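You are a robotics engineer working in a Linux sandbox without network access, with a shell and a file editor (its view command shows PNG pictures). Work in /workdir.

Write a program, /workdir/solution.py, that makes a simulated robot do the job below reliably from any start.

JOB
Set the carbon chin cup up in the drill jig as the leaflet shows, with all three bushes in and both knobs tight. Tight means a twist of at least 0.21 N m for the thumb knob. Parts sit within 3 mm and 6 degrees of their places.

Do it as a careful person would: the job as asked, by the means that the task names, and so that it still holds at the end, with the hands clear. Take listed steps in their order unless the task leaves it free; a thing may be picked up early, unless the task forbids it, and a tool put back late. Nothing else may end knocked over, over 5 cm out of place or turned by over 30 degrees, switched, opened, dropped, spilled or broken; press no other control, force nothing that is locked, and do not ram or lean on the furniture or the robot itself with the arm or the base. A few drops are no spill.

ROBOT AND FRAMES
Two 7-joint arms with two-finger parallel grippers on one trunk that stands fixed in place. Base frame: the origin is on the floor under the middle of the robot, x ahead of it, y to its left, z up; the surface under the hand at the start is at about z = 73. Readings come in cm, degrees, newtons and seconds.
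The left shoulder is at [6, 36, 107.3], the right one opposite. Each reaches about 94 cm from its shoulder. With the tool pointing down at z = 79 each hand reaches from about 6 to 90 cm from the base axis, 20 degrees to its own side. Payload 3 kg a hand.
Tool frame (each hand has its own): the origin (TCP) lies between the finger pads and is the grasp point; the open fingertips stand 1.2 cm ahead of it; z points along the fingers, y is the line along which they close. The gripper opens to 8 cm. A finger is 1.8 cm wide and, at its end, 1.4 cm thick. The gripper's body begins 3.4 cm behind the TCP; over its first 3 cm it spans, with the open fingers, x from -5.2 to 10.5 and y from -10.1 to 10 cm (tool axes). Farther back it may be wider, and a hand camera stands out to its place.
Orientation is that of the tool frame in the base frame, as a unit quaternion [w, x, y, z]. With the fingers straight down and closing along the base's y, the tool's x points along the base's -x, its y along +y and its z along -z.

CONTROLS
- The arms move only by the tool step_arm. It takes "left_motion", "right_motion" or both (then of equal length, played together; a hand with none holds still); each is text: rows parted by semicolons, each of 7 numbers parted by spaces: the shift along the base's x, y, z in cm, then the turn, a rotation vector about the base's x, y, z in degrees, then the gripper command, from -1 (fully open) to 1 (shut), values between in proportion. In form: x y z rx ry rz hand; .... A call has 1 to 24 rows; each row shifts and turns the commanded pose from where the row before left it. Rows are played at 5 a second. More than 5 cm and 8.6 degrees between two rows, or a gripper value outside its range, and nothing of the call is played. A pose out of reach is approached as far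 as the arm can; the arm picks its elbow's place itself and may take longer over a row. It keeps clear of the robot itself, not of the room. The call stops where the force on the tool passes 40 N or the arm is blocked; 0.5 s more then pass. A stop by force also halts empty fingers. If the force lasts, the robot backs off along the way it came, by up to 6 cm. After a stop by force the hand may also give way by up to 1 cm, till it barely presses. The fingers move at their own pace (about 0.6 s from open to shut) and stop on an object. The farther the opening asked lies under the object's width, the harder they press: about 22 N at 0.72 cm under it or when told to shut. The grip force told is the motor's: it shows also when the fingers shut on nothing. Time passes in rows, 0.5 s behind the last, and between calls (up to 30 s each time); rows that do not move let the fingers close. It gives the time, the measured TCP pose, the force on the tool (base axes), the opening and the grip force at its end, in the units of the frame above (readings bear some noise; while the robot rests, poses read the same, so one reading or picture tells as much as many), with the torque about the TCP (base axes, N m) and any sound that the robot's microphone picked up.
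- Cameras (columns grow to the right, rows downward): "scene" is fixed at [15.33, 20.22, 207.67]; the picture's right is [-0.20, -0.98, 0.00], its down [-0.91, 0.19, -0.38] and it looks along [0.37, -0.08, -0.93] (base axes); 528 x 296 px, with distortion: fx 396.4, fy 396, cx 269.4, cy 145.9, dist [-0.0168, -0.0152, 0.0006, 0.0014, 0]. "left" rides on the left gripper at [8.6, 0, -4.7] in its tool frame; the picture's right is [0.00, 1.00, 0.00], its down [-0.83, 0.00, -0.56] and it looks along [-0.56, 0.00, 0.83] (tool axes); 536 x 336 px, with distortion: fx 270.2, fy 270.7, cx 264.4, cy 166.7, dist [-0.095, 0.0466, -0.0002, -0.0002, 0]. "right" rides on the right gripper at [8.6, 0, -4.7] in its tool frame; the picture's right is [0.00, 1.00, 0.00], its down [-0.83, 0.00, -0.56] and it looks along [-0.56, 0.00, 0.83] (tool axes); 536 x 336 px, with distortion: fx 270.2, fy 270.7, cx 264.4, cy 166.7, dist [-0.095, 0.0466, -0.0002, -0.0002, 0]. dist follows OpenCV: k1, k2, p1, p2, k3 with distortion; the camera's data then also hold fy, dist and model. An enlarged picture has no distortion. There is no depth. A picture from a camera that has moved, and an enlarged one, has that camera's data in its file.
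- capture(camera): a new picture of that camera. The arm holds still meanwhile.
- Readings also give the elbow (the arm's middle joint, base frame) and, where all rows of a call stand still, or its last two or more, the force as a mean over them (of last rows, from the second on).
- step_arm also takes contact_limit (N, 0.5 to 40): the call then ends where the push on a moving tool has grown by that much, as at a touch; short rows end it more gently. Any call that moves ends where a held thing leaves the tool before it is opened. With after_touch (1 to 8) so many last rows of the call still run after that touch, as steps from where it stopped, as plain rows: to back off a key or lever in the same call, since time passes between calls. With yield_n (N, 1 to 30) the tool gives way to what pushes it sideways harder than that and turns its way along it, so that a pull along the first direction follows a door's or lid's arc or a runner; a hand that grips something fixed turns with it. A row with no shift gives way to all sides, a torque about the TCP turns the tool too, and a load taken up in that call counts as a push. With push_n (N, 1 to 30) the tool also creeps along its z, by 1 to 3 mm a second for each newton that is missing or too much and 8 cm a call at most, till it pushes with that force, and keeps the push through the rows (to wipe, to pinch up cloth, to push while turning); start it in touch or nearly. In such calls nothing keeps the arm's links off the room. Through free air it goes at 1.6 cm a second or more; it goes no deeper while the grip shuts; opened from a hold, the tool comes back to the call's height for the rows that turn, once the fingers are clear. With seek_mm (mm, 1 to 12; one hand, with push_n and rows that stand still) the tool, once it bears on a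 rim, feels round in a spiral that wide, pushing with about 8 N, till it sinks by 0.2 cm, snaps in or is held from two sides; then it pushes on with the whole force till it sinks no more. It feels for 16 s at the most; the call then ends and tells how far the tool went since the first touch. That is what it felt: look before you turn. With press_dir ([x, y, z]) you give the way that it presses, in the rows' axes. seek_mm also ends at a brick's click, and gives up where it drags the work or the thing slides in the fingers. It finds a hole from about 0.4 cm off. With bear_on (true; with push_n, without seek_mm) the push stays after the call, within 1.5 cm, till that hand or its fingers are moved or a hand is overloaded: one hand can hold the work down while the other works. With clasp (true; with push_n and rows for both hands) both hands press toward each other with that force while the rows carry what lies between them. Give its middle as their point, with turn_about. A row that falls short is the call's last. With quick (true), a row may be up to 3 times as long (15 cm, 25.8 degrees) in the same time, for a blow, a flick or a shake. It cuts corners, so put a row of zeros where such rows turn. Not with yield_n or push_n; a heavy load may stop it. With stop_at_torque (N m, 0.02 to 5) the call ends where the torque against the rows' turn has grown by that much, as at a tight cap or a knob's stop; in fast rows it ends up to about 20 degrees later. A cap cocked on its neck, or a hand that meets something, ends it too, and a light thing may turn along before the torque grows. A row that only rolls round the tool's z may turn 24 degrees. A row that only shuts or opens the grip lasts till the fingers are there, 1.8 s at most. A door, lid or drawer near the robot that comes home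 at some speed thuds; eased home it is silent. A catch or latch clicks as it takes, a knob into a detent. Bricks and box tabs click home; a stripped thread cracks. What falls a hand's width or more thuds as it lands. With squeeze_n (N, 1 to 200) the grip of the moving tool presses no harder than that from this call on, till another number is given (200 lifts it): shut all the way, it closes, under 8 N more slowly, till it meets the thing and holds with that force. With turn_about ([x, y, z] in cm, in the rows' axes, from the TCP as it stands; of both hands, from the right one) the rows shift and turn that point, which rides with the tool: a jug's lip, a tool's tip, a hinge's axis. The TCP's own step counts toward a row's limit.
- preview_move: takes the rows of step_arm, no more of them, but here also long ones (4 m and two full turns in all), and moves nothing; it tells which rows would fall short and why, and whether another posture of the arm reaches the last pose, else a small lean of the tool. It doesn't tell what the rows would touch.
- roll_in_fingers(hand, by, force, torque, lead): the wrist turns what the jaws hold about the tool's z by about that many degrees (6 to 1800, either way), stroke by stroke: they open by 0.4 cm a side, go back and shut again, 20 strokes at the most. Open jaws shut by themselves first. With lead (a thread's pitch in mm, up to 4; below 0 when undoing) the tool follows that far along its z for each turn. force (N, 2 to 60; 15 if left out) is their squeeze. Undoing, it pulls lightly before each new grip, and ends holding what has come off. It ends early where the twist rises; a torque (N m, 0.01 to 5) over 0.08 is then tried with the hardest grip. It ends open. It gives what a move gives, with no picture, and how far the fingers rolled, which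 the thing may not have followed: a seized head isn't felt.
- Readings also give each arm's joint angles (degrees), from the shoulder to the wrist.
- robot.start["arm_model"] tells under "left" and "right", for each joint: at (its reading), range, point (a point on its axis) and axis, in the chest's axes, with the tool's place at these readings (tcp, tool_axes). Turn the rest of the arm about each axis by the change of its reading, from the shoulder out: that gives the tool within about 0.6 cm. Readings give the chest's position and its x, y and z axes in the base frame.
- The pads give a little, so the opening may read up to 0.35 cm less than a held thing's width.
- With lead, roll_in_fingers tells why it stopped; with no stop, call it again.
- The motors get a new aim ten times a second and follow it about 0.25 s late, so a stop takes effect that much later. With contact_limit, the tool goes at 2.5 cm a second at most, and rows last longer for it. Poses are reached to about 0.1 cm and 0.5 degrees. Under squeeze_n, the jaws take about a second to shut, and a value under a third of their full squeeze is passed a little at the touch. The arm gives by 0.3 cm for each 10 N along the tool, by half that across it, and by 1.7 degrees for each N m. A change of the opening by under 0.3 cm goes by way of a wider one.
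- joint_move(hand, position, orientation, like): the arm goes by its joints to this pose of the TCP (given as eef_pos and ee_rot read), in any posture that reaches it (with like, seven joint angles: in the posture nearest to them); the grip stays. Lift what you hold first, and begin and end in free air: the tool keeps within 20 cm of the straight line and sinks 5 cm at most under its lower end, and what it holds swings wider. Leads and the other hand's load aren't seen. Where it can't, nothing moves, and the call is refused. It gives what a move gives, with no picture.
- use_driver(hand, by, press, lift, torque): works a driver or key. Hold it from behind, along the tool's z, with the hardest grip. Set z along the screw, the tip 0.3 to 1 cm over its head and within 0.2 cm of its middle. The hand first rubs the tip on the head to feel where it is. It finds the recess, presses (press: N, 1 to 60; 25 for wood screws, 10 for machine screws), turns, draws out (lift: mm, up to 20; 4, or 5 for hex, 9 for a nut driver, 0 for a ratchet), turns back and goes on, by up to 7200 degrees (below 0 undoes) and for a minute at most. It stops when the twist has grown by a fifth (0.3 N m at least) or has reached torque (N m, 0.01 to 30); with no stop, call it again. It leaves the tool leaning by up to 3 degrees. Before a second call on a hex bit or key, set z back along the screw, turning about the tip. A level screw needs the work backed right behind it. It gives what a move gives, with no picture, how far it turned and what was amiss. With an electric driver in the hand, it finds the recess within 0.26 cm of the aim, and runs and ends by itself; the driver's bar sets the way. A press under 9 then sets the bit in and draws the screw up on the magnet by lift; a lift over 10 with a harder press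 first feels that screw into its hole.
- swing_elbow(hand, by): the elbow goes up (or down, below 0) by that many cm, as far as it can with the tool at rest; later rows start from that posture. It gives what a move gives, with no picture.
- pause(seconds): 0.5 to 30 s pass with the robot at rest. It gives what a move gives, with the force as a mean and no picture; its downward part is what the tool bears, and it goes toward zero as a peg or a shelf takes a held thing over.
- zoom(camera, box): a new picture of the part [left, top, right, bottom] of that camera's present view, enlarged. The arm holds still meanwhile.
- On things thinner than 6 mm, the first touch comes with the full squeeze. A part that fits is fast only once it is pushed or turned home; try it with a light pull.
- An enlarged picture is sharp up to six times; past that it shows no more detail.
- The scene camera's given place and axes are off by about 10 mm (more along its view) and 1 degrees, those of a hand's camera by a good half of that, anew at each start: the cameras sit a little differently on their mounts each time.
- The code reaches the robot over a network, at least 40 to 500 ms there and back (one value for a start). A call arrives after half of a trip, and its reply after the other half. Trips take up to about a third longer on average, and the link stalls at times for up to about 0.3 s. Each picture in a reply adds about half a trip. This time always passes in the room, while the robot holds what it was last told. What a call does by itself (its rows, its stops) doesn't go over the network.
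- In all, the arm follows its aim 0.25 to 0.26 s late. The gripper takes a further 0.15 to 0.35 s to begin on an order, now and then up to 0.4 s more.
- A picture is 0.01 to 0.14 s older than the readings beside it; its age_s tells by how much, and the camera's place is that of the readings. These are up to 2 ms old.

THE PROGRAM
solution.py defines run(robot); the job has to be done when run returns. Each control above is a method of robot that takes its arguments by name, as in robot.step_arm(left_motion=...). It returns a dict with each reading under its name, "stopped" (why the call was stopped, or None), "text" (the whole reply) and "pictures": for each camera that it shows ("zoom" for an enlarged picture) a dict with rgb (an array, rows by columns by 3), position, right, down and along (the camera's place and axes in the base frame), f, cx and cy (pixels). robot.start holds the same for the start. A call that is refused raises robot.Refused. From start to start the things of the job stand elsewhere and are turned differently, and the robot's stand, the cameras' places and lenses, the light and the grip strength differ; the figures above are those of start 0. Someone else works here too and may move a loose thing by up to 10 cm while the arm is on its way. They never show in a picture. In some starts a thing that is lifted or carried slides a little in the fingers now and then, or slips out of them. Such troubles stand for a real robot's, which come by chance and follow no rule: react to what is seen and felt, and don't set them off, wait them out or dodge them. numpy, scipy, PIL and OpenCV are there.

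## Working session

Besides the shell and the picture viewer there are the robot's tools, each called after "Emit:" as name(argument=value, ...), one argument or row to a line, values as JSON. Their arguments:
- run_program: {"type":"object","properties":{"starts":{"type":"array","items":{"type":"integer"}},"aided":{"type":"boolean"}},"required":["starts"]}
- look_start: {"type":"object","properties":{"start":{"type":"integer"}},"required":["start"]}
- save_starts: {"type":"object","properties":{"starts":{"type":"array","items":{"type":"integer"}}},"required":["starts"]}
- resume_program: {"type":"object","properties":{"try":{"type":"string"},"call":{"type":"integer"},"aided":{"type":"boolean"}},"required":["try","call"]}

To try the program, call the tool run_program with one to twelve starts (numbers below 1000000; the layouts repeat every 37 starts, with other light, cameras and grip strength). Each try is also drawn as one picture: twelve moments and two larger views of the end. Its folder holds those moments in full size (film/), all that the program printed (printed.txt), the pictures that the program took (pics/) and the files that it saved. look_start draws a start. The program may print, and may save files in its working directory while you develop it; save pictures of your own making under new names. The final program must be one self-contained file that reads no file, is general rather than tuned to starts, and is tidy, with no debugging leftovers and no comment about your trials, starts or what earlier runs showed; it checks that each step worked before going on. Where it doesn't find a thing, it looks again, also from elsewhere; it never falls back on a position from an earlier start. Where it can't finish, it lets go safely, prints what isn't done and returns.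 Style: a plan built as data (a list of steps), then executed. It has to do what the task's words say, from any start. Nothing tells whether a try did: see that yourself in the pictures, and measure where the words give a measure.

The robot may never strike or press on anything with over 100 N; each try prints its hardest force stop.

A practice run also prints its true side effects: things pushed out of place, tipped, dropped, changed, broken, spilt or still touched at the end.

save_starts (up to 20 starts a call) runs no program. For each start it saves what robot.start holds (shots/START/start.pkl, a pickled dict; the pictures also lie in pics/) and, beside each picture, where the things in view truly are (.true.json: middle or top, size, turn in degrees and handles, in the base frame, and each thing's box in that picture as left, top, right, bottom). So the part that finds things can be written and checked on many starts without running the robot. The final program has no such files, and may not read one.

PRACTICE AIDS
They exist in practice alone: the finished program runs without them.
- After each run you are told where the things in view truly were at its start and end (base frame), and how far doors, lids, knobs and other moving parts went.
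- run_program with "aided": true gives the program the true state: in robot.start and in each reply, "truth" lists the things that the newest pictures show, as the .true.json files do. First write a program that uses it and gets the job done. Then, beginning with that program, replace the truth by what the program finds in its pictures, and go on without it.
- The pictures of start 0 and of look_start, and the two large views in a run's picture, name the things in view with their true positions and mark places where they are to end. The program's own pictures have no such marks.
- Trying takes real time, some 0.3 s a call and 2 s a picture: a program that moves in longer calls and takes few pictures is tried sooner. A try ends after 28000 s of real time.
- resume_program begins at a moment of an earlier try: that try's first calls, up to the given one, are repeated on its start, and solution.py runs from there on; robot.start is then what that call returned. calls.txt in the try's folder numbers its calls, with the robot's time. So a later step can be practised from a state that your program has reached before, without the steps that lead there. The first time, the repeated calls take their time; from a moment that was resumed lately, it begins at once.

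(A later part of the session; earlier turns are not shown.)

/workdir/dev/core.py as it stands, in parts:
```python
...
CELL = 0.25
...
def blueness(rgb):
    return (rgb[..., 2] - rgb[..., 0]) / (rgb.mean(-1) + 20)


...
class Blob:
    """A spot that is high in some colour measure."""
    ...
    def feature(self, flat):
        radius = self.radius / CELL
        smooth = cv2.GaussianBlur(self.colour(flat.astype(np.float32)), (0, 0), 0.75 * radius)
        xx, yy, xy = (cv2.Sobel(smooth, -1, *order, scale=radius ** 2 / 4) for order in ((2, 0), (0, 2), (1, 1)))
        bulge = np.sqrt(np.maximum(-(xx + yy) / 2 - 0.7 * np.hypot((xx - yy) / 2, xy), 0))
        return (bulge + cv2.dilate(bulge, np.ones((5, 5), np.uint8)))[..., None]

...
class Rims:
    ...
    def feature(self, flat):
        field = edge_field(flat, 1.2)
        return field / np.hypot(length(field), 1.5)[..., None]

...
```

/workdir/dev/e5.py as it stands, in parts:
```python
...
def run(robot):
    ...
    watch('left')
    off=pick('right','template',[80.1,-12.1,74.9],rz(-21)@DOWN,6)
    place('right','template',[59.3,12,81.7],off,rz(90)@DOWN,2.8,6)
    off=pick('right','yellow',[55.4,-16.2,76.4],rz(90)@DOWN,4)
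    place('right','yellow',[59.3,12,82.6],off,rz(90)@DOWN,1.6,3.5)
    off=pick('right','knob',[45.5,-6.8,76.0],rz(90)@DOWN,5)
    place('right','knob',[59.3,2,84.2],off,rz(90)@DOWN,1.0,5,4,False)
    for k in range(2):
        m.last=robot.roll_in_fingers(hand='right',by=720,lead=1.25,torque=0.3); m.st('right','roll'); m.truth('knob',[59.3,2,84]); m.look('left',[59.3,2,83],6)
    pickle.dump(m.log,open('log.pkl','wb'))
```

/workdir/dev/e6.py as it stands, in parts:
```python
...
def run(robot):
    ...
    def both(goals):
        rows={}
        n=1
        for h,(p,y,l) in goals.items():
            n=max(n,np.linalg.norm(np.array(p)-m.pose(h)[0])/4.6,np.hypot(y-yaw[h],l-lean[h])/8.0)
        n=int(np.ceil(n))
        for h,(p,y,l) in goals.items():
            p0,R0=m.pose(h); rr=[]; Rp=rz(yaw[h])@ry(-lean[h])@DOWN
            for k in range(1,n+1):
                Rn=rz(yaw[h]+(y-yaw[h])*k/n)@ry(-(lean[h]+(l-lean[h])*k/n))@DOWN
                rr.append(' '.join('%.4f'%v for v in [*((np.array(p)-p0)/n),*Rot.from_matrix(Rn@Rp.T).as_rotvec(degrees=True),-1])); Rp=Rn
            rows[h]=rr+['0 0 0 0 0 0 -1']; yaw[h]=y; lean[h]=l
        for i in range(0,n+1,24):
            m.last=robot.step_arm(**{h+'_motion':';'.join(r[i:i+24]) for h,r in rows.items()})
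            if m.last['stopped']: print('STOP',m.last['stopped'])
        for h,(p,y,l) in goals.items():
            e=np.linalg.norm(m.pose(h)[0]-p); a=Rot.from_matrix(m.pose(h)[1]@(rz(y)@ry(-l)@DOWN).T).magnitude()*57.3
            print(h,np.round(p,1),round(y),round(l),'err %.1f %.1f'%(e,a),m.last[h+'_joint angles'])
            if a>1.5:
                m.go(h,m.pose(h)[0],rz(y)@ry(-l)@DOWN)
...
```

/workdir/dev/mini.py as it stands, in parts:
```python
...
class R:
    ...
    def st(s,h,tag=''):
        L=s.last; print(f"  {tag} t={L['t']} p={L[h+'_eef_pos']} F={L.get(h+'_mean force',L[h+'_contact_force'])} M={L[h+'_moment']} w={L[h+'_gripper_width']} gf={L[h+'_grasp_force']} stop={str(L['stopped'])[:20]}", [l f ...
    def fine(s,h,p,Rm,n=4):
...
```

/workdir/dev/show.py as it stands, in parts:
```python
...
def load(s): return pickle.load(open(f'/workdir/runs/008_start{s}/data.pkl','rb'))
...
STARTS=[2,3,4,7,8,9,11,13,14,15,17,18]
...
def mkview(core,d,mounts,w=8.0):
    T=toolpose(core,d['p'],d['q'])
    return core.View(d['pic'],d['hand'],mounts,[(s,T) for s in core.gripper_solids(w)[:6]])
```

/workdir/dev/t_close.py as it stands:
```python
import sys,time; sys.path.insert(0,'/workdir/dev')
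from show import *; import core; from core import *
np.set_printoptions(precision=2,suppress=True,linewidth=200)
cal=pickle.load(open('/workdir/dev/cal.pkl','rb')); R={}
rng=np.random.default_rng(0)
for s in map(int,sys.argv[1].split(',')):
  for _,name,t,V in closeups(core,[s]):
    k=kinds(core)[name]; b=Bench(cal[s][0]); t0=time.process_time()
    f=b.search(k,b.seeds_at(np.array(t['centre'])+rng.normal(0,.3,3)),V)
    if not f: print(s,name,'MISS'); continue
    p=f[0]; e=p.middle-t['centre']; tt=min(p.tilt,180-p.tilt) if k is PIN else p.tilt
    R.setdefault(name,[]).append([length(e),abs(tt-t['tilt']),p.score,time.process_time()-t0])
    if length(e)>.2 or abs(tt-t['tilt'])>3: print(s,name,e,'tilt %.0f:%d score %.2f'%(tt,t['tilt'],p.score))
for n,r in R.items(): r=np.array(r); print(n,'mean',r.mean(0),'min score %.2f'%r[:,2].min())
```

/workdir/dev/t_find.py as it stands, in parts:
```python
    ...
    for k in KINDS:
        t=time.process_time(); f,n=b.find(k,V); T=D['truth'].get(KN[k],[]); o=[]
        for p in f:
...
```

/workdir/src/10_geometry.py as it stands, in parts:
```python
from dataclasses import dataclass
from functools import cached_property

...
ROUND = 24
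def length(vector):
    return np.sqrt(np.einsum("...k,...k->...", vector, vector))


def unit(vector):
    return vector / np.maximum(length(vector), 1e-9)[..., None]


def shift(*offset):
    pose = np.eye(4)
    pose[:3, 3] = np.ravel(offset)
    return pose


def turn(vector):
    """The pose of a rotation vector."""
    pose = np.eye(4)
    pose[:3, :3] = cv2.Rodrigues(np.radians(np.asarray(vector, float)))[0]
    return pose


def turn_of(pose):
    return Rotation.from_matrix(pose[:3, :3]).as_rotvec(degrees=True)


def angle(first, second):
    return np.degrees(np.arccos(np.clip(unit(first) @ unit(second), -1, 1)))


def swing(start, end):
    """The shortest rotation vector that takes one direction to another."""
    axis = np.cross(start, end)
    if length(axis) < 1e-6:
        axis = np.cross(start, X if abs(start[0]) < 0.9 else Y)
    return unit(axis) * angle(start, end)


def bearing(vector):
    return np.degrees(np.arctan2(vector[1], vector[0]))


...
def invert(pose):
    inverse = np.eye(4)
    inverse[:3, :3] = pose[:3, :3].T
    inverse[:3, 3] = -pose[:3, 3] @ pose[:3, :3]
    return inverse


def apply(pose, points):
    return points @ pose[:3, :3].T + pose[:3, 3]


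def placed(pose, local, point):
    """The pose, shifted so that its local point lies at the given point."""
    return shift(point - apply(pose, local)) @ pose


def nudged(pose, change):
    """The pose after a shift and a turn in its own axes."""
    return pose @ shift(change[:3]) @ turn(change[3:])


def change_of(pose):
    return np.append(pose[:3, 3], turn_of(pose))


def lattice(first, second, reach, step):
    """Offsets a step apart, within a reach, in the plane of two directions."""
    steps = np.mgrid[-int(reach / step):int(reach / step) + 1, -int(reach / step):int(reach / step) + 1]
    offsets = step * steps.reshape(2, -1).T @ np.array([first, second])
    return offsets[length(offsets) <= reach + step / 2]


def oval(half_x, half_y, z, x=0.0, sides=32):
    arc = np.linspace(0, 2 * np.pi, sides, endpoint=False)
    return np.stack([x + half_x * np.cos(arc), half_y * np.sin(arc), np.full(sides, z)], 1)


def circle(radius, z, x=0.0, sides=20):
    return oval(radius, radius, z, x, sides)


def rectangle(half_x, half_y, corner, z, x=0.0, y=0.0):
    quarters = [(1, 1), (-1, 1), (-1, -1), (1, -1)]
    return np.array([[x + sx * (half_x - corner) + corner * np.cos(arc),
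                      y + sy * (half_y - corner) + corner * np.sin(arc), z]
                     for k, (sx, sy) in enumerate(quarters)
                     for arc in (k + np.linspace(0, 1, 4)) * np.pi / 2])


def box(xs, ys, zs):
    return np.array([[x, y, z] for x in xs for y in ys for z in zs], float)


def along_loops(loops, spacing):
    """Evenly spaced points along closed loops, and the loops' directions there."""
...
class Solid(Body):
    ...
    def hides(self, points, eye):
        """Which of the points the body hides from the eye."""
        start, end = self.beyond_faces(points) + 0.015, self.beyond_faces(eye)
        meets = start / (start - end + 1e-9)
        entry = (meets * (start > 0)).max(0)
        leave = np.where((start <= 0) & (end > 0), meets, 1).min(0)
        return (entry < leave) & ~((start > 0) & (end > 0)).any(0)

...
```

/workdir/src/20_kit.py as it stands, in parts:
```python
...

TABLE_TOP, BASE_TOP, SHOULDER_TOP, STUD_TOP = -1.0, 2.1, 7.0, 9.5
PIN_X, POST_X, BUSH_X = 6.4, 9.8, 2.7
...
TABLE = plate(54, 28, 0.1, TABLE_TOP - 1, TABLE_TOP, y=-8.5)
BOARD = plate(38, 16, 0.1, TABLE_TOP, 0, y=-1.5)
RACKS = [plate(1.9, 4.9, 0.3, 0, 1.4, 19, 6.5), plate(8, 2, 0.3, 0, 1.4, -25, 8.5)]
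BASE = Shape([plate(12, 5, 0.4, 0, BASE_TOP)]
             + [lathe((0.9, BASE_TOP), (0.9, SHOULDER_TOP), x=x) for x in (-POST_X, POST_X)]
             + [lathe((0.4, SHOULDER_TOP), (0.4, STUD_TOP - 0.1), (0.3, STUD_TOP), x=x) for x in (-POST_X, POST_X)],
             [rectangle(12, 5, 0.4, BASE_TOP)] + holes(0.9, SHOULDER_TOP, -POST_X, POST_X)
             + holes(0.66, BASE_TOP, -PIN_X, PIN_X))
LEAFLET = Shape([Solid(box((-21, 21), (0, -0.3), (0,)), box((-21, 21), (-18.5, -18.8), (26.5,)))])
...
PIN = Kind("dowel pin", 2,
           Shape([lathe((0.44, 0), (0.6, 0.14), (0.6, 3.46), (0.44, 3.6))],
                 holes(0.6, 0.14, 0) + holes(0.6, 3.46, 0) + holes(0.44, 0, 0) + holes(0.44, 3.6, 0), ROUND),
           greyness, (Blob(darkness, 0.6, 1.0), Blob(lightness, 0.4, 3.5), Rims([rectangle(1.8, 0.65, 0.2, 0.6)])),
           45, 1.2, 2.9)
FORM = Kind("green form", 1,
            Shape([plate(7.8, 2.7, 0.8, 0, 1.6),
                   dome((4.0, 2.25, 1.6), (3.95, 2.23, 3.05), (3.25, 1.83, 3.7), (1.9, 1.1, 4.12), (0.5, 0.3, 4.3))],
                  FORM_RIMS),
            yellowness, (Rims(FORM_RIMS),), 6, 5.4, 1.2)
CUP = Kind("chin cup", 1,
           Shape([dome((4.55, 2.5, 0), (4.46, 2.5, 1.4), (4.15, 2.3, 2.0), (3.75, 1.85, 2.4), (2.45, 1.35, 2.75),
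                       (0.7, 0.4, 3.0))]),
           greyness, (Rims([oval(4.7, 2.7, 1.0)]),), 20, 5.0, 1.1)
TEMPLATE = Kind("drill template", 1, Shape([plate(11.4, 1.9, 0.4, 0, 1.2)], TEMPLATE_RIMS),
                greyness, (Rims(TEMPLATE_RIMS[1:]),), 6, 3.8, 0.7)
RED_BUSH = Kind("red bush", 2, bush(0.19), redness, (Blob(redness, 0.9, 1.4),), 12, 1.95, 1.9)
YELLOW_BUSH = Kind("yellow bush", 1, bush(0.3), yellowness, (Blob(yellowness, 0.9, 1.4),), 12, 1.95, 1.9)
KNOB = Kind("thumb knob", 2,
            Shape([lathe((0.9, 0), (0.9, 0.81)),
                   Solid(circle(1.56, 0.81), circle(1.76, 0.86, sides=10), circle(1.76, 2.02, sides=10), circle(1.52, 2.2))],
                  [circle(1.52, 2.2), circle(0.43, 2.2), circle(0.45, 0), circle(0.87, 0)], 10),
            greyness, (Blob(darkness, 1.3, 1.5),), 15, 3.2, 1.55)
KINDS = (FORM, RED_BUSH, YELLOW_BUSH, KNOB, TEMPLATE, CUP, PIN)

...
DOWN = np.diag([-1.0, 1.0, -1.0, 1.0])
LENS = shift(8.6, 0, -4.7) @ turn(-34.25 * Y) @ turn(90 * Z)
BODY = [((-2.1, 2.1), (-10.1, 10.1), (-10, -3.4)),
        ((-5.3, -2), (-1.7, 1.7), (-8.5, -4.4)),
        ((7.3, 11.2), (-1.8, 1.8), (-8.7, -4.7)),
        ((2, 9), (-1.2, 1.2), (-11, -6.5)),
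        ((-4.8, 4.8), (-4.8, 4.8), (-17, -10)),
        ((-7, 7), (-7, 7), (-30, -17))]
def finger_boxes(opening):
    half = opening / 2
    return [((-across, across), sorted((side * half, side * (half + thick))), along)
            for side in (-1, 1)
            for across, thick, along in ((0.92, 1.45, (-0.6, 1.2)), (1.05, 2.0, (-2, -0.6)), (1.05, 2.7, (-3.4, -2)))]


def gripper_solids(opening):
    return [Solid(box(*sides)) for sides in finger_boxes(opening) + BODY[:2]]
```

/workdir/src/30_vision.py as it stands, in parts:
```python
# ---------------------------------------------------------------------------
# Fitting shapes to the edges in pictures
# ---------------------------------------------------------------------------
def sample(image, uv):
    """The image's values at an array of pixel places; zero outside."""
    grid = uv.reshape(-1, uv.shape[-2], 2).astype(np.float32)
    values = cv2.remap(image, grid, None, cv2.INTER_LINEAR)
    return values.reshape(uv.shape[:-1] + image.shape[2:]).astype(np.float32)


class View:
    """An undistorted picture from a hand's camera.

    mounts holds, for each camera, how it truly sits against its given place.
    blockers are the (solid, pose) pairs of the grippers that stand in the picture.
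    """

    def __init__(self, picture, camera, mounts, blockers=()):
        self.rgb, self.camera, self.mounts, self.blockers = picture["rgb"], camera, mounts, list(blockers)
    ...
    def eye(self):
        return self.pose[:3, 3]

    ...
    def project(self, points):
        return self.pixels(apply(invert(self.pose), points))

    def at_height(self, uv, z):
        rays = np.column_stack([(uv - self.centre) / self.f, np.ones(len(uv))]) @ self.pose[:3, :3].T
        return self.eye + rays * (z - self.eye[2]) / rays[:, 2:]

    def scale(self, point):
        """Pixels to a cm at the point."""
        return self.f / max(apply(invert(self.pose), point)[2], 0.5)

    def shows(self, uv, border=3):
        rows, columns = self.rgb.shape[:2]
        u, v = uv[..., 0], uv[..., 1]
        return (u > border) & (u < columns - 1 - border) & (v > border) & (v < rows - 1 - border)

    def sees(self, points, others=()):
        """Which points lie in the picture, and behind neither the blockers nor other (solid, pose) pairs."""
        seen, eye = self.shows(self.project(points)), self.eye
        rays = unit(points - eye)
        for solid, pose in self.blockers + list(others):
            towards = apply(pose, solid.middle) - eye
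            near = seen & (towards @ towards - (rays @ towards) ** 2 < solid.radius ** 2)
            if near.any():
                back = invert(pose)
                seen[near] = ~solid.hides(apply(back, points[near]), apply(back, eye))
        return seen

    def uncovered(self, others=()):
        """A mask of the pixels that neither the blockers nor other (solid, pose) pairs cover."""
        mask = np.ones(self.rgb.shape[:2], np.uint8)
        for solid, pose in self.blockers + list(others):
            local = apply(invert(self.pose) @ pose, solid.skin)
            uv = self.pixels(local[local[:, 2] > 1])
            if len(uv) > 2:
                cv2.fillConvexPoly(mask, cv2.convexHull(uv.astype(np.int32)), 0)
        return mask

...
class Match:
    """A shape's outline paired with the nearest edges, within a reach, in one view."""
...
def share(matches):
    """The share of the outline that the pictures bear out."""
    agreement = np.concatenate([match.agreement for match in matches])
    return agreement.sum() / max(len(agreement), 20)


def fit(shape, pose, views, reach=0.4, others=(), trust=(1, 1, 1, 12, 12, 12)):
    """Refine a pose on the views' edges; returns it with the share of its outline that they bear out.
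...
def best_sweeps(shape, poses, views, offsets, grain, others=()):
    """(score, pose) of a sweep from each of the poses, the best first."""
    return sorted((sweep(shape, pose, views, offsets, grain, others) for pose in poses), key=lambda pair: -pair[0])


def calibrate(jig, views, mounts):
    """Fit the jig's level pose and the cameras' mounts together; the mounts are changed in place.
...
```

```bash
cd /workdir && python3 - <<'E'
s=open('/workdir/src/30_vision.py').read()
a=s.index('        seen, eye = self.shows(self.project(points)), self.eye'); b=s.index("    def uncovered")
s=s[:a]+'''        seen = self.shows(self.project(points))
        seen[seen] = in_sight(self.eye, points[seen], self.blockers + list(others))
        return seen

'''+s[b:]
s=s.replace('''class View:''','''def in_sight(eye, points, bodies):
    """Which points no (solid, pose) pair hides from the eye."""
    seen, rays = np.ones(len(points), bool), unit(points - eye)
    for solid, pose in bodies:
        towards = apply(pose, solid.middle) - eye
        near = seen & (towards @ towards - (rays @ towards) ** 2 < solid.radius ** 2)
        if near.any():
            back = invert(pose)
            seen[near] = ~solid.hides(apply(back, points[near]), apply(back, eye))
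    return seen


class View:''')
a=s.index("    def at_height"); b=s.index("    def scale"); s=s[:a]+s[b:]
open('/workdir/src/30_vision.py','w').write(s)
E
cat > src/40_bench.py <<'E'
# ---------------------------------------------------------------------------
# What stands on the bench, and how it is found in pictures
# ---------------------------------------------------------------------------

LIKELY, SURE = 0.36, 0.48


@dataclass(eq=False)
class Part:
    """A part, with the share of its outline that the pictures bore out."""
    kind: Kind
    pose: np.ndarray
    score: float
    seated: bool = False

    @property
    def middle(self):
        return apply(self.pose, self.kind.shape.middle)

    def miss(self, target):
        """How far the part lies from a target pose, in cm and in degrees."""
        off = angle(self.pose[:3, 2], target[:3, 2])
        if self.kind.shape.long:
            off = max(off, 90 - abs(90 - angle(self.pose[:3, 0], target[:3, 0])))
        return length(self.middle - apply(target, self.kind.shape.middle)), off


def stances(kind):
    """Ways in which a part may lie, in groups from the likeliest on."""
    if kind.shape.long:
        return [[turn(yaw * Z) for yaw in np.linspace(0, 180, int(2.8 * kind.shape.radius), endpoint=False)]]
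    if kind is PIN:
        return [[np.eye(4)], [turn(yaw * Z) @ turn(90 * Y) for yaw in range(0, 180, 15)]]
    return [[np.eye(4)], [turn(180 * Y)],
            [turn(yaw * Z) @ turn(tilt * Y) for tilt, step in ((90, 24), (45, 45)) for yaw in range(0, 360, step)]]


def resting(shape, stance, point):
    """The pose at which a shape in some stance rests on a level surface, with its middle over a point of it."""
    pose = placed(stance, shape.middle, point)
    return shift((point[2] - apply(pose, shape.corners)[:, 2].min()) * Z) @ pose


def colour_share(kind, pose, views, others):
    """The share of the part's last solid that shows its colour."""
    *rest, last = kind.shape.solids
    points = apply(pose, 0.7 * last.corners[::3] + 0.3 * last.middle)
    others = others + [(solid, pose) for solid in rest]
    values = []
    for view in views:
        uv = view.project(points[view.sees(points, others)])
        if len(uv):
            values.extend(kind.colour(sample(view.rgb, uv)) > 0.25)
    return np.mean(values) if values else 1.0


def cue_peaks(cue, grid, views, masks):
    """The strengths and points at which the views agree on a cue, on a level grid."""
    total, weights = 0, 0.3
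    for view, mask in zip(views, masks):
        uv = view.project(grid).astype(np.float32)
        seen = cv2.erode(cv2.remap(mask, uv, None, cv2.INTER_NEAREST), np.ones((7, 7), np.uint8))
        if seen.any():
            flat = cv2.remap(view.rgb, uv, None, cv2.INTER_LINEAR, borderMode=cv2.BORDER_REPLICATE)
            weight = (seen * (30 / length(grid - view.eye)) ** 3).astype(np.float32)[..., None]
            total, weights = total + weight * cue.feature(flat), weights + weight
    strength = np.zeros(grid.shape[:2]) if np.isscalar(total) else cue.strength(total / weights)
    peaks = (strength > 0.1) & (strength == ndimage.maximum_filter(strength, 9))
    return strength[peaks], grid[peaks]


def level_grid(xs, ys, z):
    y, x = np.mgrid[ys[0]:ys[1]:CELL, xs[0]:xs[1]:CELL]
    return np.dstack([x, y, np.full_like(x, z)])


def find_base(view):
    """The jig's rough pose, if the view shows its blue base."""
    cue = Blob(blueness, 5, TABLE_HEIGHT - TABLE_TOP + BASE_TOP)
    strengths, points = cue_peaks(cue, level_grid((25, 100), (-60, 60), cue.height), [view], [view.uncovered()])
    fits = []
    for point in points[np.argsort(-strengths)[:4]]:
        poses = [shift(point - BASE_TOP * Z) @ turn(yaw * Z) for yaw in range(0, 180, 6)]
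        _, pose = best_sweeps(BASE, poses, [view], lattice(X, Y, 8, 0.6), 0.6)[0]
        pose, score = fit(BASE, pose, [view], 0.9, trust=(2, 2, 2, 1, 1, 5))
        if np.median(blueness(sample(view.rgb, view.project(apply(pose, oval(5, 3, BASE_TOP)))))) > 0.25:
            fits.append((score, shift(pose[:3, 3]) @ turn(bearing(pose[:3, 0]) % 180 * Z)))
    score, pose = max(fits, key=lambda pair: pair[0], default=(0, None))
    return pose if score > SURE else None


class Bench:
    """The jig, the leaflet and the loose and seated parts, as last seen."""

    def __init__(self, jig):
        self.jig, self.leaflet, self.parts, self.false_alarms = jig, [], [], []

    def bodies(self, but=None):
        """(solid, pose) for all that stands on the board and the table, but for one part."""
        return [(solid, self.jig) for solid in BASE.solids + RACKS] + self.leaflet + [
            (solid, part.pose) for part in self.parts if part is not but for solid in part.kind.shape.solids]

    def bodies_near(self, point, distance, but=None):
        return [(solid, pose) for solid, pose in self.bodies(but)
                if length(apply(pose, solid.middle) - point) < solid.radius + distance]

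    def ledges(self):
        """(solid, pose) for the plates on which a part may rest."""
        return [(solid, self.jig) for solid in (TABLE, BOARD, BASE.solids[0], *RACKS)] + [
            (part.kind.shape.solids[0], part.pose) for part in self.parts
            if part.seated and part.kind in (FORM, TEMPLATE)]

    def floor(self, points):
        """The height of the highest ledge under or round each point."""
        heights = np.full(len(points), self.jig[2, 3] + TABLE_TOP)
        for solid, pose in self.ledges()[1:]:
            local = apply(invert(pose), points) - solid.middle
            over = (np.abs(local[:, :2]) < solid.size[:2] / 2).all(1) & ((local[:, 2] > -2) | (solid is BOARD))
            heights[over] = np.maximum(heights[over], apply(pose, solid.middle)[2] + solid.size[2] / 2)
        return heights

    def propped(self, shape, pose):
        """The pose of a long part, tilted as it would lie with some of its underside on the board's edge."""
        points = apply(pose, shape.skin[shape.skin[:, 2] < 0.01])
        heights = np.clip(self.floor(points) - pose[2, 3], 0, -TABLE_TOP)
        if np.ptp(heights) < 0.5:
            return pose
        props = np.column_stack([(points - pose[:3, 3])[:, :2], heights])
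        planes = ConvexHull(np.vstack([props, -Z])).equations
        planes = planes[planes[:, 2] > 0.5]
        plane = planes[np.argmax(planes[:, 3] / planes[:, 2])]
        return placed(turn(swing(Z, plane[:3])) @ pose, np.zeros(3), pose[:3, 3] - plane[3] / plane[2] * Z)

    def loose(self, kind):
        return [part for part in self.parts if part.kind is kind and not part.seated]

    def missing(self, kind):
        return kind.count - sum(part.kind is kind for part in self.parts)

    def find_leaflet(self, views):
        """Note where the leaflet stands, if the views show it."""
        poses = [self.jig @ shift(x, y, TABLE_TOP) @ turn(yaw * Z)
                 for x in (-10, 0, 10, 20) for y in (-20, -26) for yaw in range(-24, 25, 4)]
        swept = best_sweeps(LEAFLET, poses, views, lattice(X, Y, 6, 0.6), 0.6)
        pose, score = max((fit(LEAFLET, pose, views, 1.2, trust=(2, 2, 0.3, 1, 0.3, 5)) for _, pose in swept[:4]),
                          key=lambda pair: pair[1])
        if score > LIKELY:
            self.leaflet = [(LEAFLET.solids[0], pose)]

    def seeds(self, kind, views):
        """Points of the ledges with a cue of the kind over them that nothing known explains, the likeliest first."""
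        masks, ranked = [view.uncovered(self.leaflet) for view in views], []
        for cue in kind.cues:
            peaks = []
            for ledge, pose in self.ledges():
                low, high = ledge.corners.min(0), ledge.corners.max(0)
                grid = level_grid(*np.transpose([low - 4, high + 4])[:2], high[2] + cue.height)
                strengths, points = cue_peaks(cue, apply(pose, grid), views, masks)
                feet = points - cue.height * Z
                keep = ledge.distance(apply(invert(pose), feet)) < 1
                keep &= np.min([self.floor(feet + offset) for offset in circle(1, 0, sides=4)], 0) < feet[:, 2] + 0.3
                for solid, where in self.bodies():
                    keep &= solid.distance(apply(invert(where), points)) > 0.35
                peaks += zip(strengths[keep], feet[keep])
            ranked += enumerate(foot for _, foot in sorted(peaks, key=lambda peak: -peak[0]))
        return [foot for _, foot in sorted(ranked, key=lambda pair: pair[0])]

    def seeds_under(self, point):
        return [np.append(point[:2], level) for level in np.unique(self.floor(point + circle(1.5, 0, sides=8)))
                if level < point[2]]

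    def best_views(self, kind, pose, views, but=None):
        """Up to three of the views that show a part at this pose most fully and finely."""
        points = apply(pose, kind.shape.corners[::5])
        others = self.bodies_near(points.mean(0), kind.shape.radius + 8, but)
        worth = [np.mean(view.sees(points, others)) ** 2 * view.scale(points.mean(0)) for view in views]
        return [views[k] for k in np.argsort(worth)[::-1][:3] if worth[k] > 0.2 * max(worth)]

    def guesses(self, kind, seed, group, views):
        """(score, pose) for each of a group of stances, where it suits the views best near a seed."""
        shape, grain = kind.shape, 0.17 + 0.02 * kind.shape.radius
        poses = [resting(shape, stance, seed) for stance in group]
        poses = [self.propped(shape, pose) for pose in poses] if shape.long else poses
        return best_sweeps(shape, poses, self.best_views(kind, poses[0], views), lattice(X, Y, 1.3, grain), grain)

    def judge(self, kind, pose, views, but=None):
        """The part that fits the views best from this pose on. It tilts only where that fits clearly better."""
        shape, reach = kind.shape, 0.3 + 0.03 * kind.shape.radius
        others = self.bodies_near(apply(pose, shape.middle), shape.radius + 10, but)
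        if not views:
            return Part(kind, pose, 0.0)
        pose, score = fit(shape, pose, views, reach, others, trust=(0.5, 0.5, 0.1, 0.4, 0.4, 12))
        tilted, tilted_score = fit(shape, pose, views, reach, others)
        if tilted_score > score + 0.03:
            pose, score = tilted, tilted_score
        if kind is PIN and pose[2, 2] < -0.5:
            pose = pose @ END_OVER_END
        skin = apply(pose, shape.skin[::3])
        gaps = np.min([skin[:, 2] - self.floor(skin)] + [
            solid.distance(apply(invert(where), skin)) for solid, where in others], 0)
        plausible = gaps.min() < 0.7 and np.mean(gaps < -0.7) < 0.05 and gaps.max() > 0.4
        return Part(kind, pose, plausible * score * min(1.0, colour_share(kind, pose, views, others) / 0.7))

    def search(self, kind, seeds, views, poses=()):
        """The parts of a kind that the views show near some seeds or poses, the surest first."""
        groups, poses = stances(kind), list(poses)
        for group in groups:
            guesses = [guess for seed in seeds[:kind.tries // (1 if group is groups[0] else 3)]
                       for guess in self.guesses(kind, seed, group, views)[:2]]
            guesses.sort(key=lambda guess: -guess[0])
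            poses += [pose for rough, pose in guesses[:2 + 3 * self.missing(kind)] if rough > 0.2]
        found = [self.judge(kind, pose, self.best_views(kind, pose, views)) for pose in poses]
        found.sort(key=lambda part: -part.score)
        return [part for k, part in enumerate(found) if part.score > LIKELY and all(
            length(part.middle - other.middle) > kind.width for other in found[:k])]

    def find(self, kind, views):
        """Add the missing parts of a kind that the views show. Places of false alarms come last."""
        if self.missing(kind):
            found = self.search(kind, self.seeds(kind, views), views)
            found.sort(key=lambda part: sum(length(part.middle - place) < 1.5 for place in self.false_alarms))
            self.parts += found[:self.missing(kind)]


E
cat > src/50_arms.py <<'E'
# ---------------------------------------------------------------------------
# The arms: reach, clearance and motion
# ---------------------------------------------------------------------------

class Setback(Exception):
    """Something did not work, and the step is to be tried again."""


class Slip(Setback):
    """A part has left the fingers."""


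class Obstacles:
    """What the gripper has to keep clear of."""

    def __init__(self, bench, but=None):
        self.jig = bench.jig
        edge = along_loops([rectangle(*BOARD.size[:2] / 2, 0.1, 0, *BOARD.middle[:2])], 0.4)[0]
        self.cloud = np.vstack([apply(bench.jig, edge)] + [apply(pose, solid.skin) for solid, pose in bench.bodies(but)])

    def height(self, points):
        """How far the lowest of the points is over the board or the table."""
        local = apply(invert(self.jig), points)
        off_board = (np.abs(local - BOARD.middle)[:, :2] > BOARD.size[:2] / 2).any(1)
        return (local[:, 2] - TABLE_TOP * off_board).min()

    def clearance(self, tool, boxes, limit=3.0):
        """The least gap, up to a limit, round some boxes of the tool frame."""
        local = apply(invert(tool), self.cloud)
        local = local[local[:, 2] < boxes[:, 2].max() + limit]
        local = local[np.abs(local[:, :2]).max(1, initial=0) < np.abs(boxes[:, :2]).max() + limit]
        beyond = np.abs(local[:, None] - boxes.mean(2)) - np.ptp(boxes, axis=2) / 2
        corners = np.vstack([box(*sides) for sides in boxes])
        return min(length(np.maximum(beyond, 0)).min(initial=limit), self.height(apply(tool, corners)))


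def gripper_boxes(opening):
    return np.array(finger_boxes(opening) + BODY, float)


def lean_and_yaw(tool):
    """A tool's orientation as a yaw while pointing down, and then a lean."""
    lean = swing(-Z, tool[:3, 2])
    return lean, bearing((turn(-lean) @ tool @ DOWN)[:3, 0])


def tool_at(point, yaw=0.0, lean=np.zeros(3)):
    return shift(point) @ turn(lean) @ turn(yaw * Z) @ DOWN


def aimed(point, distance, yaw, tilt):
    """The tool pose at which its camera looks at a point along a yaw, tilted up from straight down."""
    tool = turn(yaw * Z) @ turn((LENS_TILT - tilt) * Y) @ DOWN
    return placed(tool, apply(LENS, distance * Z), point)


def raised(pose, height):
    return shift(height * Z) @ pose


def backed_off(tool, distance):
    """The tool pose, drawn upward in the plane between the fingers."""
    return shift(distance * unit(Z - tool[:3, 1] * tool[2, 1])) @ tool


class Hand:
    """One arm with its gripper. load is the part that it holds, with its pose in the tool frame."""

    def __init__(self, rig, side):
        self.rig, self.side, self.sign = rig, side, 1 if side == "left" else -1
        self.shoulder = np.array([6, 36 * self.sign, 107.3])
        self.home = tool_at([52, 52 * self.sign, 101])
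        self.asked_opening, self.load = 8.0, None

    def read(self, name):
        return np.array(self.rig.readings[f"{self.side}_{name}"], float)

    @property
    def pose(self):
        pose = shift(self.read("eef_pos"))
        pose[:3, :3] = Rotation.from_quat(np.roll(self.read("ee_rot"), -1)).as_matrix()
        return pose

    @property
    def opening(self):
        return float(self.read("gripper_width"))

    def posture(self, tool):
        """The arm at a tool pose, elbow up: the wrist's span from the shoulder, its twist, its bend and its roll."""
        z, flange = tool[:3, 2], apply(tool, -20.7 * Z)
        forearm = unit(unit((flange - self.shoulder) * (1, 1, 0)) - 0.7 * Z)
        for _ in range(2):
            span = flange - 8.8 * unit(forearm - z * (forearm @ z)) - self.shoulder
            side = unit(np.cross(Z, span))
            dip = np.arccos(np.clip((length(span) ** 2 + 39.3 ** 2 - 32.7 ** 2) / (2 * 39.3 * length(span)), -1, 1))
            forearm = apply(turn((np.degrees(dip) + 12) * side), unit(span))
        roll = self.sign * bearing(-tool[:3, :3].T @ forearm)
        return length(span), angle(np.cross(forearm, z), side), angle(forearm, z), (roll + 225) % 360 - 225

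    def strain(self, tool):
        """How awkward a tool pose is for the arm; infinite where it is out of reach."""
        span, twist, bend, roll = self.posture(tool)
        if not (24 < span < 70 and twist < 100 and bend > 20 and -190 < roll < 100):
            return np.inf
        return max(0, span - 64) / 3 + max(0, 32 - span) / 4 + (twist / 70) ** 2 + max(0, 40 - bend) / 10 + (
            (roll + 45) / 130) ** 4

    def line(self, start, goal, step, degrees=8.0, roll=None):
        """Poses from start to goal. The wrist, at some roll, turns the way round that its range allows."""
        (lean, yaw), (end_lean, end_yaw) = lean_and_yaw(start), lean_and_yaw(goal)
        swept = (end_yaw - yaw + 180) % 360 - 180
        if roll is not None:
            swung = bearing(goal[:3, 3] - self.shoulder) - bearing(start[:3, 3] - self.shoulder)
            swept += 360 * round((self.sign * (self.posture(goal)[3] - roll) + swung - swept) / 360)
        way = goal[:3, 3] - start[:3, 3]
        count = int(max(length(way) / step, (abs(swept) + length(end_lean - lean)) / degrees)) + 1
        return [tool_at(start[:3, 3] + way * t, yaw + swept * t, lean + (end_lean - lean) * t)
                for t in np.arange(1, count + 1) / count]

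    def rows(self, poses):
        steps = [np.append(end[:3, 3] - start[:3, 3], turn_of(end @ invert(start)))
                 for start, end in zip([self.pose] + poses, poses)]
        return [" ".join(f"{value:.4f}" for value in (*step, 1 - self.asked_opening / 4)) for step in steps]

    def reaches(self, *goals):
        """Whether the arm can go through these poses, one after the other."""
        poses, roll = [self.pose], self.read("joint angles")[6]
        for goal in goals:
            poses += self.line(poses[-1], goal, 40, 80, roll)
            roll = self.posture(goal)[3]
        reply = self.rig.robot.preview_move(**{f"{self.side}_motion": ";".join(self.rows(poses[1:])[:24])})
        return "fall short" not in reply["text"]

    def play(self, poses, **options):
        """Move through the poses, a row each; returns whether a contact or a block ended that."""
        rows = self.rows(poses)
        for first in range(0, len(rows), 24):
            reply = self.rig.call("step_arm", **{f"{self.side}_motion": ";".join(rows[first:first + 24])}, **options)
            if self.load and self.opening < self.load.kind.width - 0.6:
                raise Slip(f"the {self.load.kind.name} left the fingers")
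            if reply["stopped"]:
                return True
        return False

    def set_opening(self, opening):
        self.asked_opening = min(opening, 8.0)
        self.play([self.pose])

    def settle(self, goal):
        """Work off what the joints' friction has left of the way to a pose."""
        for _ in range(4):
            change = change_of(invert(self.pose) @ goal)
            if length(change[:3]) < 0.06 and length(change[3:]) < 0.3:
                break
            if length(change[:3]) > 2 or length(change[3:]) > 6:
                raise Setback(f"the {self.side} arm fell short")
            self.play([nudged(self.pose, 0.7 * change)])

    def feel_to(self, goal, force, step=0.2):
        """Go slowly to a pose; returns whether a touch ended that."""
        return self.play(self.line(self.pose, goal, step, 2), contact_limit=force)

    def travel(self, goal):
        """Go to a pose: up, across and down, on the lowest way that is well clear."""
        boxes, start = gripper_boxes(max(self.opening, self.asked_opening)), self.pose
        if self.load:
            corners = apply(self.load.pose, self.load.kind.shape.corners)
            boxes = np.vstack([boxes, [np.transpose([corners.min(0), corners.max(0)])]])
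        obstacles = Obstacles(self.rig.bench) if self.rig.bench else None
        step, roll, top = 3.0 if self.load else 4.8, self.read("joint angles")[6], max(start[2, 3], goal[2, 3])
        for lift, back in [(0, 0), (2, 0), (4, 0), (7, 0), (10, 0), (4, 10), (10, 10), (15, 0), (15, 15), (22, 15)]:
            first, last = (raised(pose, top + lift - pose[2, 3]) for pose in (start, goal))
            across = self.line(first, last, step / (1 + back / 15), 8.0, roll)
            across = [shift(-back * np.sin(np.pi * (k + 1) / len(across)) * X) @ pose for k, pose in enumerate(across)]
            if obstacles is None or all(obstacles.clearance(pose, boxes, 2) > 1.4 for pose in [first] + across):
                break
        else:
            raise Setback(f"no clear way for the {self.side} hand")
        legs = [self.line(start, first, 2.5), across, self.line(last, goal, 2.5)]
        if self.play([pose for leg in legs if len(leg) > 1 or leg is across for pose in leg + leg[-1:]] + [goal]):
            raise Setback(f"the {self.side} arm was stopped on its way")
        change = change_of(invert(self.pose) @ goal)
        if length(change[:3]) > 1.5 or length(change[3:]) > 5:
            raise Setback(f"the {self.side} arm fell short")

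    def park(self):
        """Go aside, and unwind the shoulder if it has wound up."""
        if length(self.pose[:3, 3] - self.home[:3, 3]) > 2:
            self.travel(self.home)
        joints = self.read("joint angles")
        if abs(joints[2]) > 35 or abs(joints[4]) > 60:
            like = [joints[0] + joints[2], 0, 0, *joints[3:] * (1, 0, 1, 1)]
            try:
                self.rig.call("joint_move", hand=self.side, position=list(self.read("eef_pos")),
                              orientation=list(self.read("ee_rot")), like=like)
            except self.rig.robot.Refused:
                pass

    def photo(self, point=None, radius=0.0):
        """A view of all that the camera sees, or enlarged round a ball."""
        frame = [0, 0, *PICTURE]
        if point is not None:
            local = apply(invert(self.pose @ LENS), point)
            half = np.clip(1.7 * FOCAL * (radius + 1.2) / max(local[2], 1), 45, PICTURE[0] / 2) * PICTURE / PICTURE[0]
            centre = np.clip(PICTURE / 2 + FOCAL * local[:2] / max(local[2], 1), half, PICTURE - half)
            frame = [*(centre - half), *(centre + half)]
        reply = self.rig.call("zoom", camera=self.side, box=[round(float(edge), 1) for edge in frame])
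        blockers = [(solid, hand.pose) for hand in self.rig.hands for solid in gripper_solids(hand.opening)]
        return View(reply["pictures"]["zoom"], self.side, self.rig.mounts, blockers)


class Rig:
    """The robot with its latest readings, its cameras' mounts and the bench as last seen."""

    def __init__(self, robot):
        self.robot, self.readings, self.bench = robot, dict(robot.start), None
        self.hands = [Hand(self, "left"), Hand(self, "right")]
        self.mounts = {hand.side: np.eye(4) for hand in self.hands}

    def call(self, control, **arguments):
        reply = getattr(self.robot, control)(**arguments)
        self.readings.update(reply)
        return reply

    def other(self, hand):
        return self.hands[hand is self.hands[0]]


E
cat > src/60_planning.py <<'E'
# ---------------------------------------------------------------------------
# Planning grips, and set-downs where one grip will not do
# ---------------------------------------------------------------------------

PLAY = 1.2


@dataclass
class Move:
    """One carry: the hand's tool poses at the pick and at the place, and the part's pose there."""
    cost: float
    hand: Hand
    pick: np.ndarray
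    place: np.ndarray
    target: np.ndarray


@cache
def grips(kind):
    """(cost, tool pose in the part's frame) for the ways to hold a part. The fingers close along its y."""
    leans = range(-36, 37, 6) if kind.shape.long else range(-180, 180, 6)
    body, found = gripper_boxes(kind.width)[len(finger_boxes(0)):], []
    for lean in leans:
        for ahead, cost in ((0.3, 0), (0.55, 0.15), (0.8, 0.5)):
            tool = shift(kind.grip_height * Z) @ turn(lean * Y) @ DOWN @ shift(-ahead * Z)
            local = apply(invert(tool), kind.shape.skin)
            if (np.abs(local[:, None] - body.mean(2)) - np.ptp(body, axis=2) / 2).max(2).min() > 0.4:
                found.append((cost, tool))
    return found


def alike(kind, pose):
    """(cost, pose) for the frames that may stand for a part's pose when it is gripped."""
    shape, spins = kind.shape, kind.shape.spins
    if not shape.long and abs(pose[2, 2]) < 0.94:
        pose, spins = pose @ turn(bearing(-pose[2, :2]) * Z), ROUND
    frames = [(0, pose)]
    if kind is PIN and abs(pose[2, 2]) < 0.5:
        frames.append((0, pose @ END_OVER_END))
    if shape.long and abs(pose[2, 1]) > 0.1:
        levelled = pose @ turn(-np.degrees(np.arcsin(pose[2, 1])) / 2 * X)
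        frames.append((0.5, placed(levelled, kind.grip_height * Z, apply(pose, kind.grip_height * Z))))
    return [(cost, frame @ turn(360 * k / spins * Z)) for cost, frame in frames for k in range(spins)]


class Site:
    """A part's pose, with the ways in which a hand can hold it there."""

    def __init__(self, kind, pose, obstacles):
        self.kind, self.pose, self.obstacles = kind, pose, obstacles
        self.frames, self.boxes, self.known = alike(kind, pose), gripper_boxes(kind.width + PLAY), {}

    def tools(self, grip):
        """(cost, tool pose) for a grip, but for those that lean too far."""
        tools = [(cost, frame @ grips(self.kind)[grip][1]) for cost, frame in self.frames]
        return [(cost + (angle(tool[:3, 2], -Z) / 35) ** 2, tool) for cost, tool in tools
                if tool[2, 2] < -0.4 and abs(tool[2, 1]) < 0.36]

    def best(self, hand, grip):
        """The cheapest (cost, tool pose) for a hand and a grip."""
        if (hand, grip) not in self.known:
            best = np.inf, None
            for cost, tool in sorted(((cost + hand.strain(tool), tool) for cost, tool in self.tools(grip)),
                                     key=lambda pair: pair[0]):
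                if cost >= best[0]:
                    break
                gap = self.obstacles.clearance(tool, self.boxes, 0.8)
                if gap > 0.14:
                    gap = min(gap, *[self.obstacles.clearance(backed_off(tool, up), self.boxes, 0.8) for up in (1.5, 3, 6)])
                    best = min(best, (cost + 0.25 / gap if gap > 0.14 else np.inf, tool), key=lambda pair: pair[0])
            self.known[hand, grip] = best
        return self.known[hand, grip]


def carries(hands, start, end, most=3):
    """The cheapest few moves from one site to another."""
    bounds, moves = [], []
    for grip, (cost, _) in enumerate(grips(start.kind)):
        least = [min((cost for cost, _ in site.tools(grip)), default=np.inf) for site in (start, end)]
        bounds.append((cost + sum(least), cost, grip))
    for bound, cost, grip in sorted(bounds):
        if bound == np.inf or len(moves) >= most and bound + 0.6 > moves[most - 1].cost:
            break
        for hand in hands:
            pick_cost, pick = start.best(hand, grip)
            place_cost, place = end.best(hand, grip) if pick_cost < np.inf else (np.inf, None)
            if place_cost < np.inf:
                moves.append(Move(cost + pick_cost + place_cost, hand, pick, place, end.pose))
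        moves.sort(key=lambda move: move.cost)
    return moves[:most]


def free_sites(bench, kind, obstacles, stances, most):
    """Sites on the board with the most room round them, a few cm apart, where both hands come nearest."""
    ranked = []
    for x in range(-33, 34, 3):
        for y in range(-14, 13, 2):
            for stance in stances:
                pose = resting(kind.shape, bench.jig @ stance, apply(bench.jig, np.array([x, y, 0])))
                sides = np.transpose([kind.shape.corners.min(0), kind.shape.corners.max(0)])
                local = apply(invert(pose), obstacles.cloud[length(obstacles.cloud - pose[:3, 3]) < kind.shape.radius + 8])
                room = length(np.maximum(np.abs(local - sides.mean(1)) - np.ptp(sides, axis=1) / 2, 0)).min(initial=5)
                if room > 1.5 and bench.floor(pose[None, :3, 3])[0] < bench.jig[2, 3] + 0.5:
                    ranked.append((length(pose[:2, 3] - (55, 0)) / 8 - room, pose))
    chosen = []
    for _, pose in sorted(ranked, key=lambda pair: pair[0]):
        if len(chosen) < most and all(length(pose[:3, 3] - other[:3, 3]) > 6 for other in chosen):
            chosen.append(pose)
    return [Site(kind, pose, obstacles) for pose in chosen]


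def next_moves(rig, part, target):
    """Moves that bring a part to its target, or else to a place on the board from which it gets there."""
    kind, obstacles = part.kind, Obstacles(rig.bench, part)
    start, end = Site(kind, part.pose, obstacles), Site(kind, target, obstacles)
    yield from carries(rig.hands, start, end, 6)

    def by_way_of(sites, onward):
        routes = [(move.cost + rest.cost, move) for site in sites for move in carries(rig.hands, start, site, 2)
                  for rest in carries(rig.hands, site, onward(site), 1)]
        return [move for _, move in sorted(routes, key=lambda route: route[0])]

    upright = free_sites(rig.bench, kind, obstacles, [np.eye(4), turn(90 * Z)][:1 + kind.shape.long], 6)
    yield from by_way_of(upright, lambda site: end)
    if not kind.shape.long:
        feet = {Site(kind, resting(kind.shape, turn(yaw * Z) @ turn(90 * Y), site.pose[:3, 3]), obstacles): site
                for site in upright[:3] for yaw in range(0, 360, 45)}
        yield from by_way_of(feet, feet.get)


def viewpoints(rig, hand, shape, pose, distance, tilts, blockers=(), but=None):
    """(cost, yaw, tool pose) from which a hand's camera sees a shape, the cheapest first."""
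    middle, points = apply(pose, shape.middle), apply(pose, shape.skin[::len(shape.skin) // 20])
    bodies = rig.bench.bodies_near(middle, distance, but) + list(blockers)
    obstacles, boxes, found = Obstacles(rig.bench), gripper_boxes(8), []
    for tilt in tilts:
        for yaw in range(-180, 180, 15):
            tool = aimed(middle, distance, yaw, tilt)
            cost = hand.strain(tool) + abs(tilt - tilts[0]) / 30
            if cost < np.inf and obstacles.clearance(tool, boxes) > 2.5:
                hidden = 1 - np.mean(in_sight(apply(tool, LENS[:3, 3]), points, bodies))
                found.append((cost + 6 * hidden, yaw, tool))
    return sorted(found, key=lambda viewpoint: viewpoint[0])


E
cat > src/70_skills.py <<'E'
# ---------------------------------------------------------------------------
# Looking
# ---------------------------------------------------------------------------

def locate_base(rig):
    left, right = rig.hands
    for hand, point in ((left, [55, 20, 112]), (right, [55, -20, 112]), (left, [45, 5, 116]), (right, [62, -5, 116])):
        rig.other(hand).park()
        hand.travel(tool_at(point, lean=10 * Y))
        jig = find_base(hand.photo())
        if jig is not None:
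            return jig
    raise Setback("the jig's base is not to be seen")


def visit(hand, tool, point=None, radius=0.0):
    """A list with the view from a tool pose; empty where the arm does not get there."""
    if hand.strain(tool) == np.inf or not hand.reaches(tool):
        return []
    hand.travel(tool)
    return [hand.photo(point, radius)]


def get_bearings(rig):
    """Find the jig's base, measure on it how the cameras sit, and find the leaflet."""
    rig.bench = bench = Bench(locate_base(rig))
    middle, views = apply(bench.jig, BASE.middle), []
    for hand in rig.hands:
        rig.other(hand).park()
        ahead = bearing(middle - hand.shoulder)
        for aside, tilt in ((-50, 34), (-25, 58), (20, 25), (50, 58), (75, 34)):
            views += visit(hand, aimed(middle, 30, ahead - hand.sign * aside, tilt), middle, 9.5)
    if min(sum(view.camera == hand.side for view in views) for hand in rig.hands) < 3:
        raise Setback("the hands cannot look at the jig's base from enough sides")
    bench.jig, shares = calibrate(bench.jig, views, rig.mounts)
    if np.median(shares) < 0.6:
        raise Setback("the views of the jig's base do not agree")
    hand = rig.hands[1]
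    for distance, tilt, yaw in ((48, 55, 10), (44, 45, 30), (52, 62, 0)):
        if not bench.leaflet:
            views = visit(hand, aimed(apply(bench.jig, np.array([5, -31, 10])), distance, yaw, tilt))
            bench.find_leaflet(views) if views else None
    if not bench.leaflet:
        bench.leaflet = [(LEAFLET.solids[0], bench.jig @ shift(x, -20, TABLE_TOP)) for x in (-5, 15)]


def survey(rig, crosswise=False):
    """Look over the whole table and find the loose parts afresh."""
    bench, views = rig.bench, []
    for hand in sorted(rig.hands, key=lambda hand: abs(hand.pose[1, 3])):
        rig.other(hand).park()
        for along in (2, 15, 28, 41, 54):
            if crosswise:
                tool = tool_at(apply(bench.jig, np.array([hand.sign * (along - 5), 13, 27])))
            else:
                tool = tool_at(apply(bench.jig, np.array([hand.sign * (along - 8.6), 0, 23])), -90 * hand.sign)
            views += visit(hand, tool)
    bench.parts = [part for part in bench.parts if part.seated]
    for kind in KINDS:
        bench.find(kind, views)


def look_at(rig, shape, pose, distance, hands, radius, but=None, count=2):
    """Views of a shape from different sides, by the first of the hands that gets enough of them."""
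    middle, views = apply(pose, shape.middle), []
    for hand in hands:
        rig.other(hand).park()
        hand.set_opening(8) if hand.asked_opening < 8 else None
        taken = []
        for _, yaw, tool in viewpoints(rig, hand, shape, pose, distance, (36, 48, 24), but=but):
            if len(views) < count and all(50 < abs(yaw - other) % 360 < 310 for other in taken):
                view = visit(hand, tool, middle if radius else None, radius)
                views, taken = views + view, taken + [yaw] * len(view)
        if len(views) >= count:
            break
    return views


def nearest_hands(rig, point):
    return sorted(rig.hands, key=lambda hand: length(hand.shoulder - point))


def look_around(rig, point):
    """Look round a place for the parts that have gone missing."""
    bench = rig.bench
    point = np.append(point[:2], bench.jig[2, 3])
    views = look_at(rig, CUP.shape, shift(point), 33, nearest_hands(rig, point), 0, count=3)
    for kind in KINDS:
        bench.find(kind, views)


def inspect(rig, part, hands):
    """Measure a loose part from near by; returns it as it is now, with the views."""
    bench, kind = rig.bench, part.kind
    bench.parts.remove(part)
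    views = look_at(rig, kind.shape, part.pose, 18 + kind.shape.radius, hands, kind.shape.radius)
    found = bench.search(kind, bench.seeds_under(part.middle), views, [part.pose])
    if not found or found[0].score < SURE:
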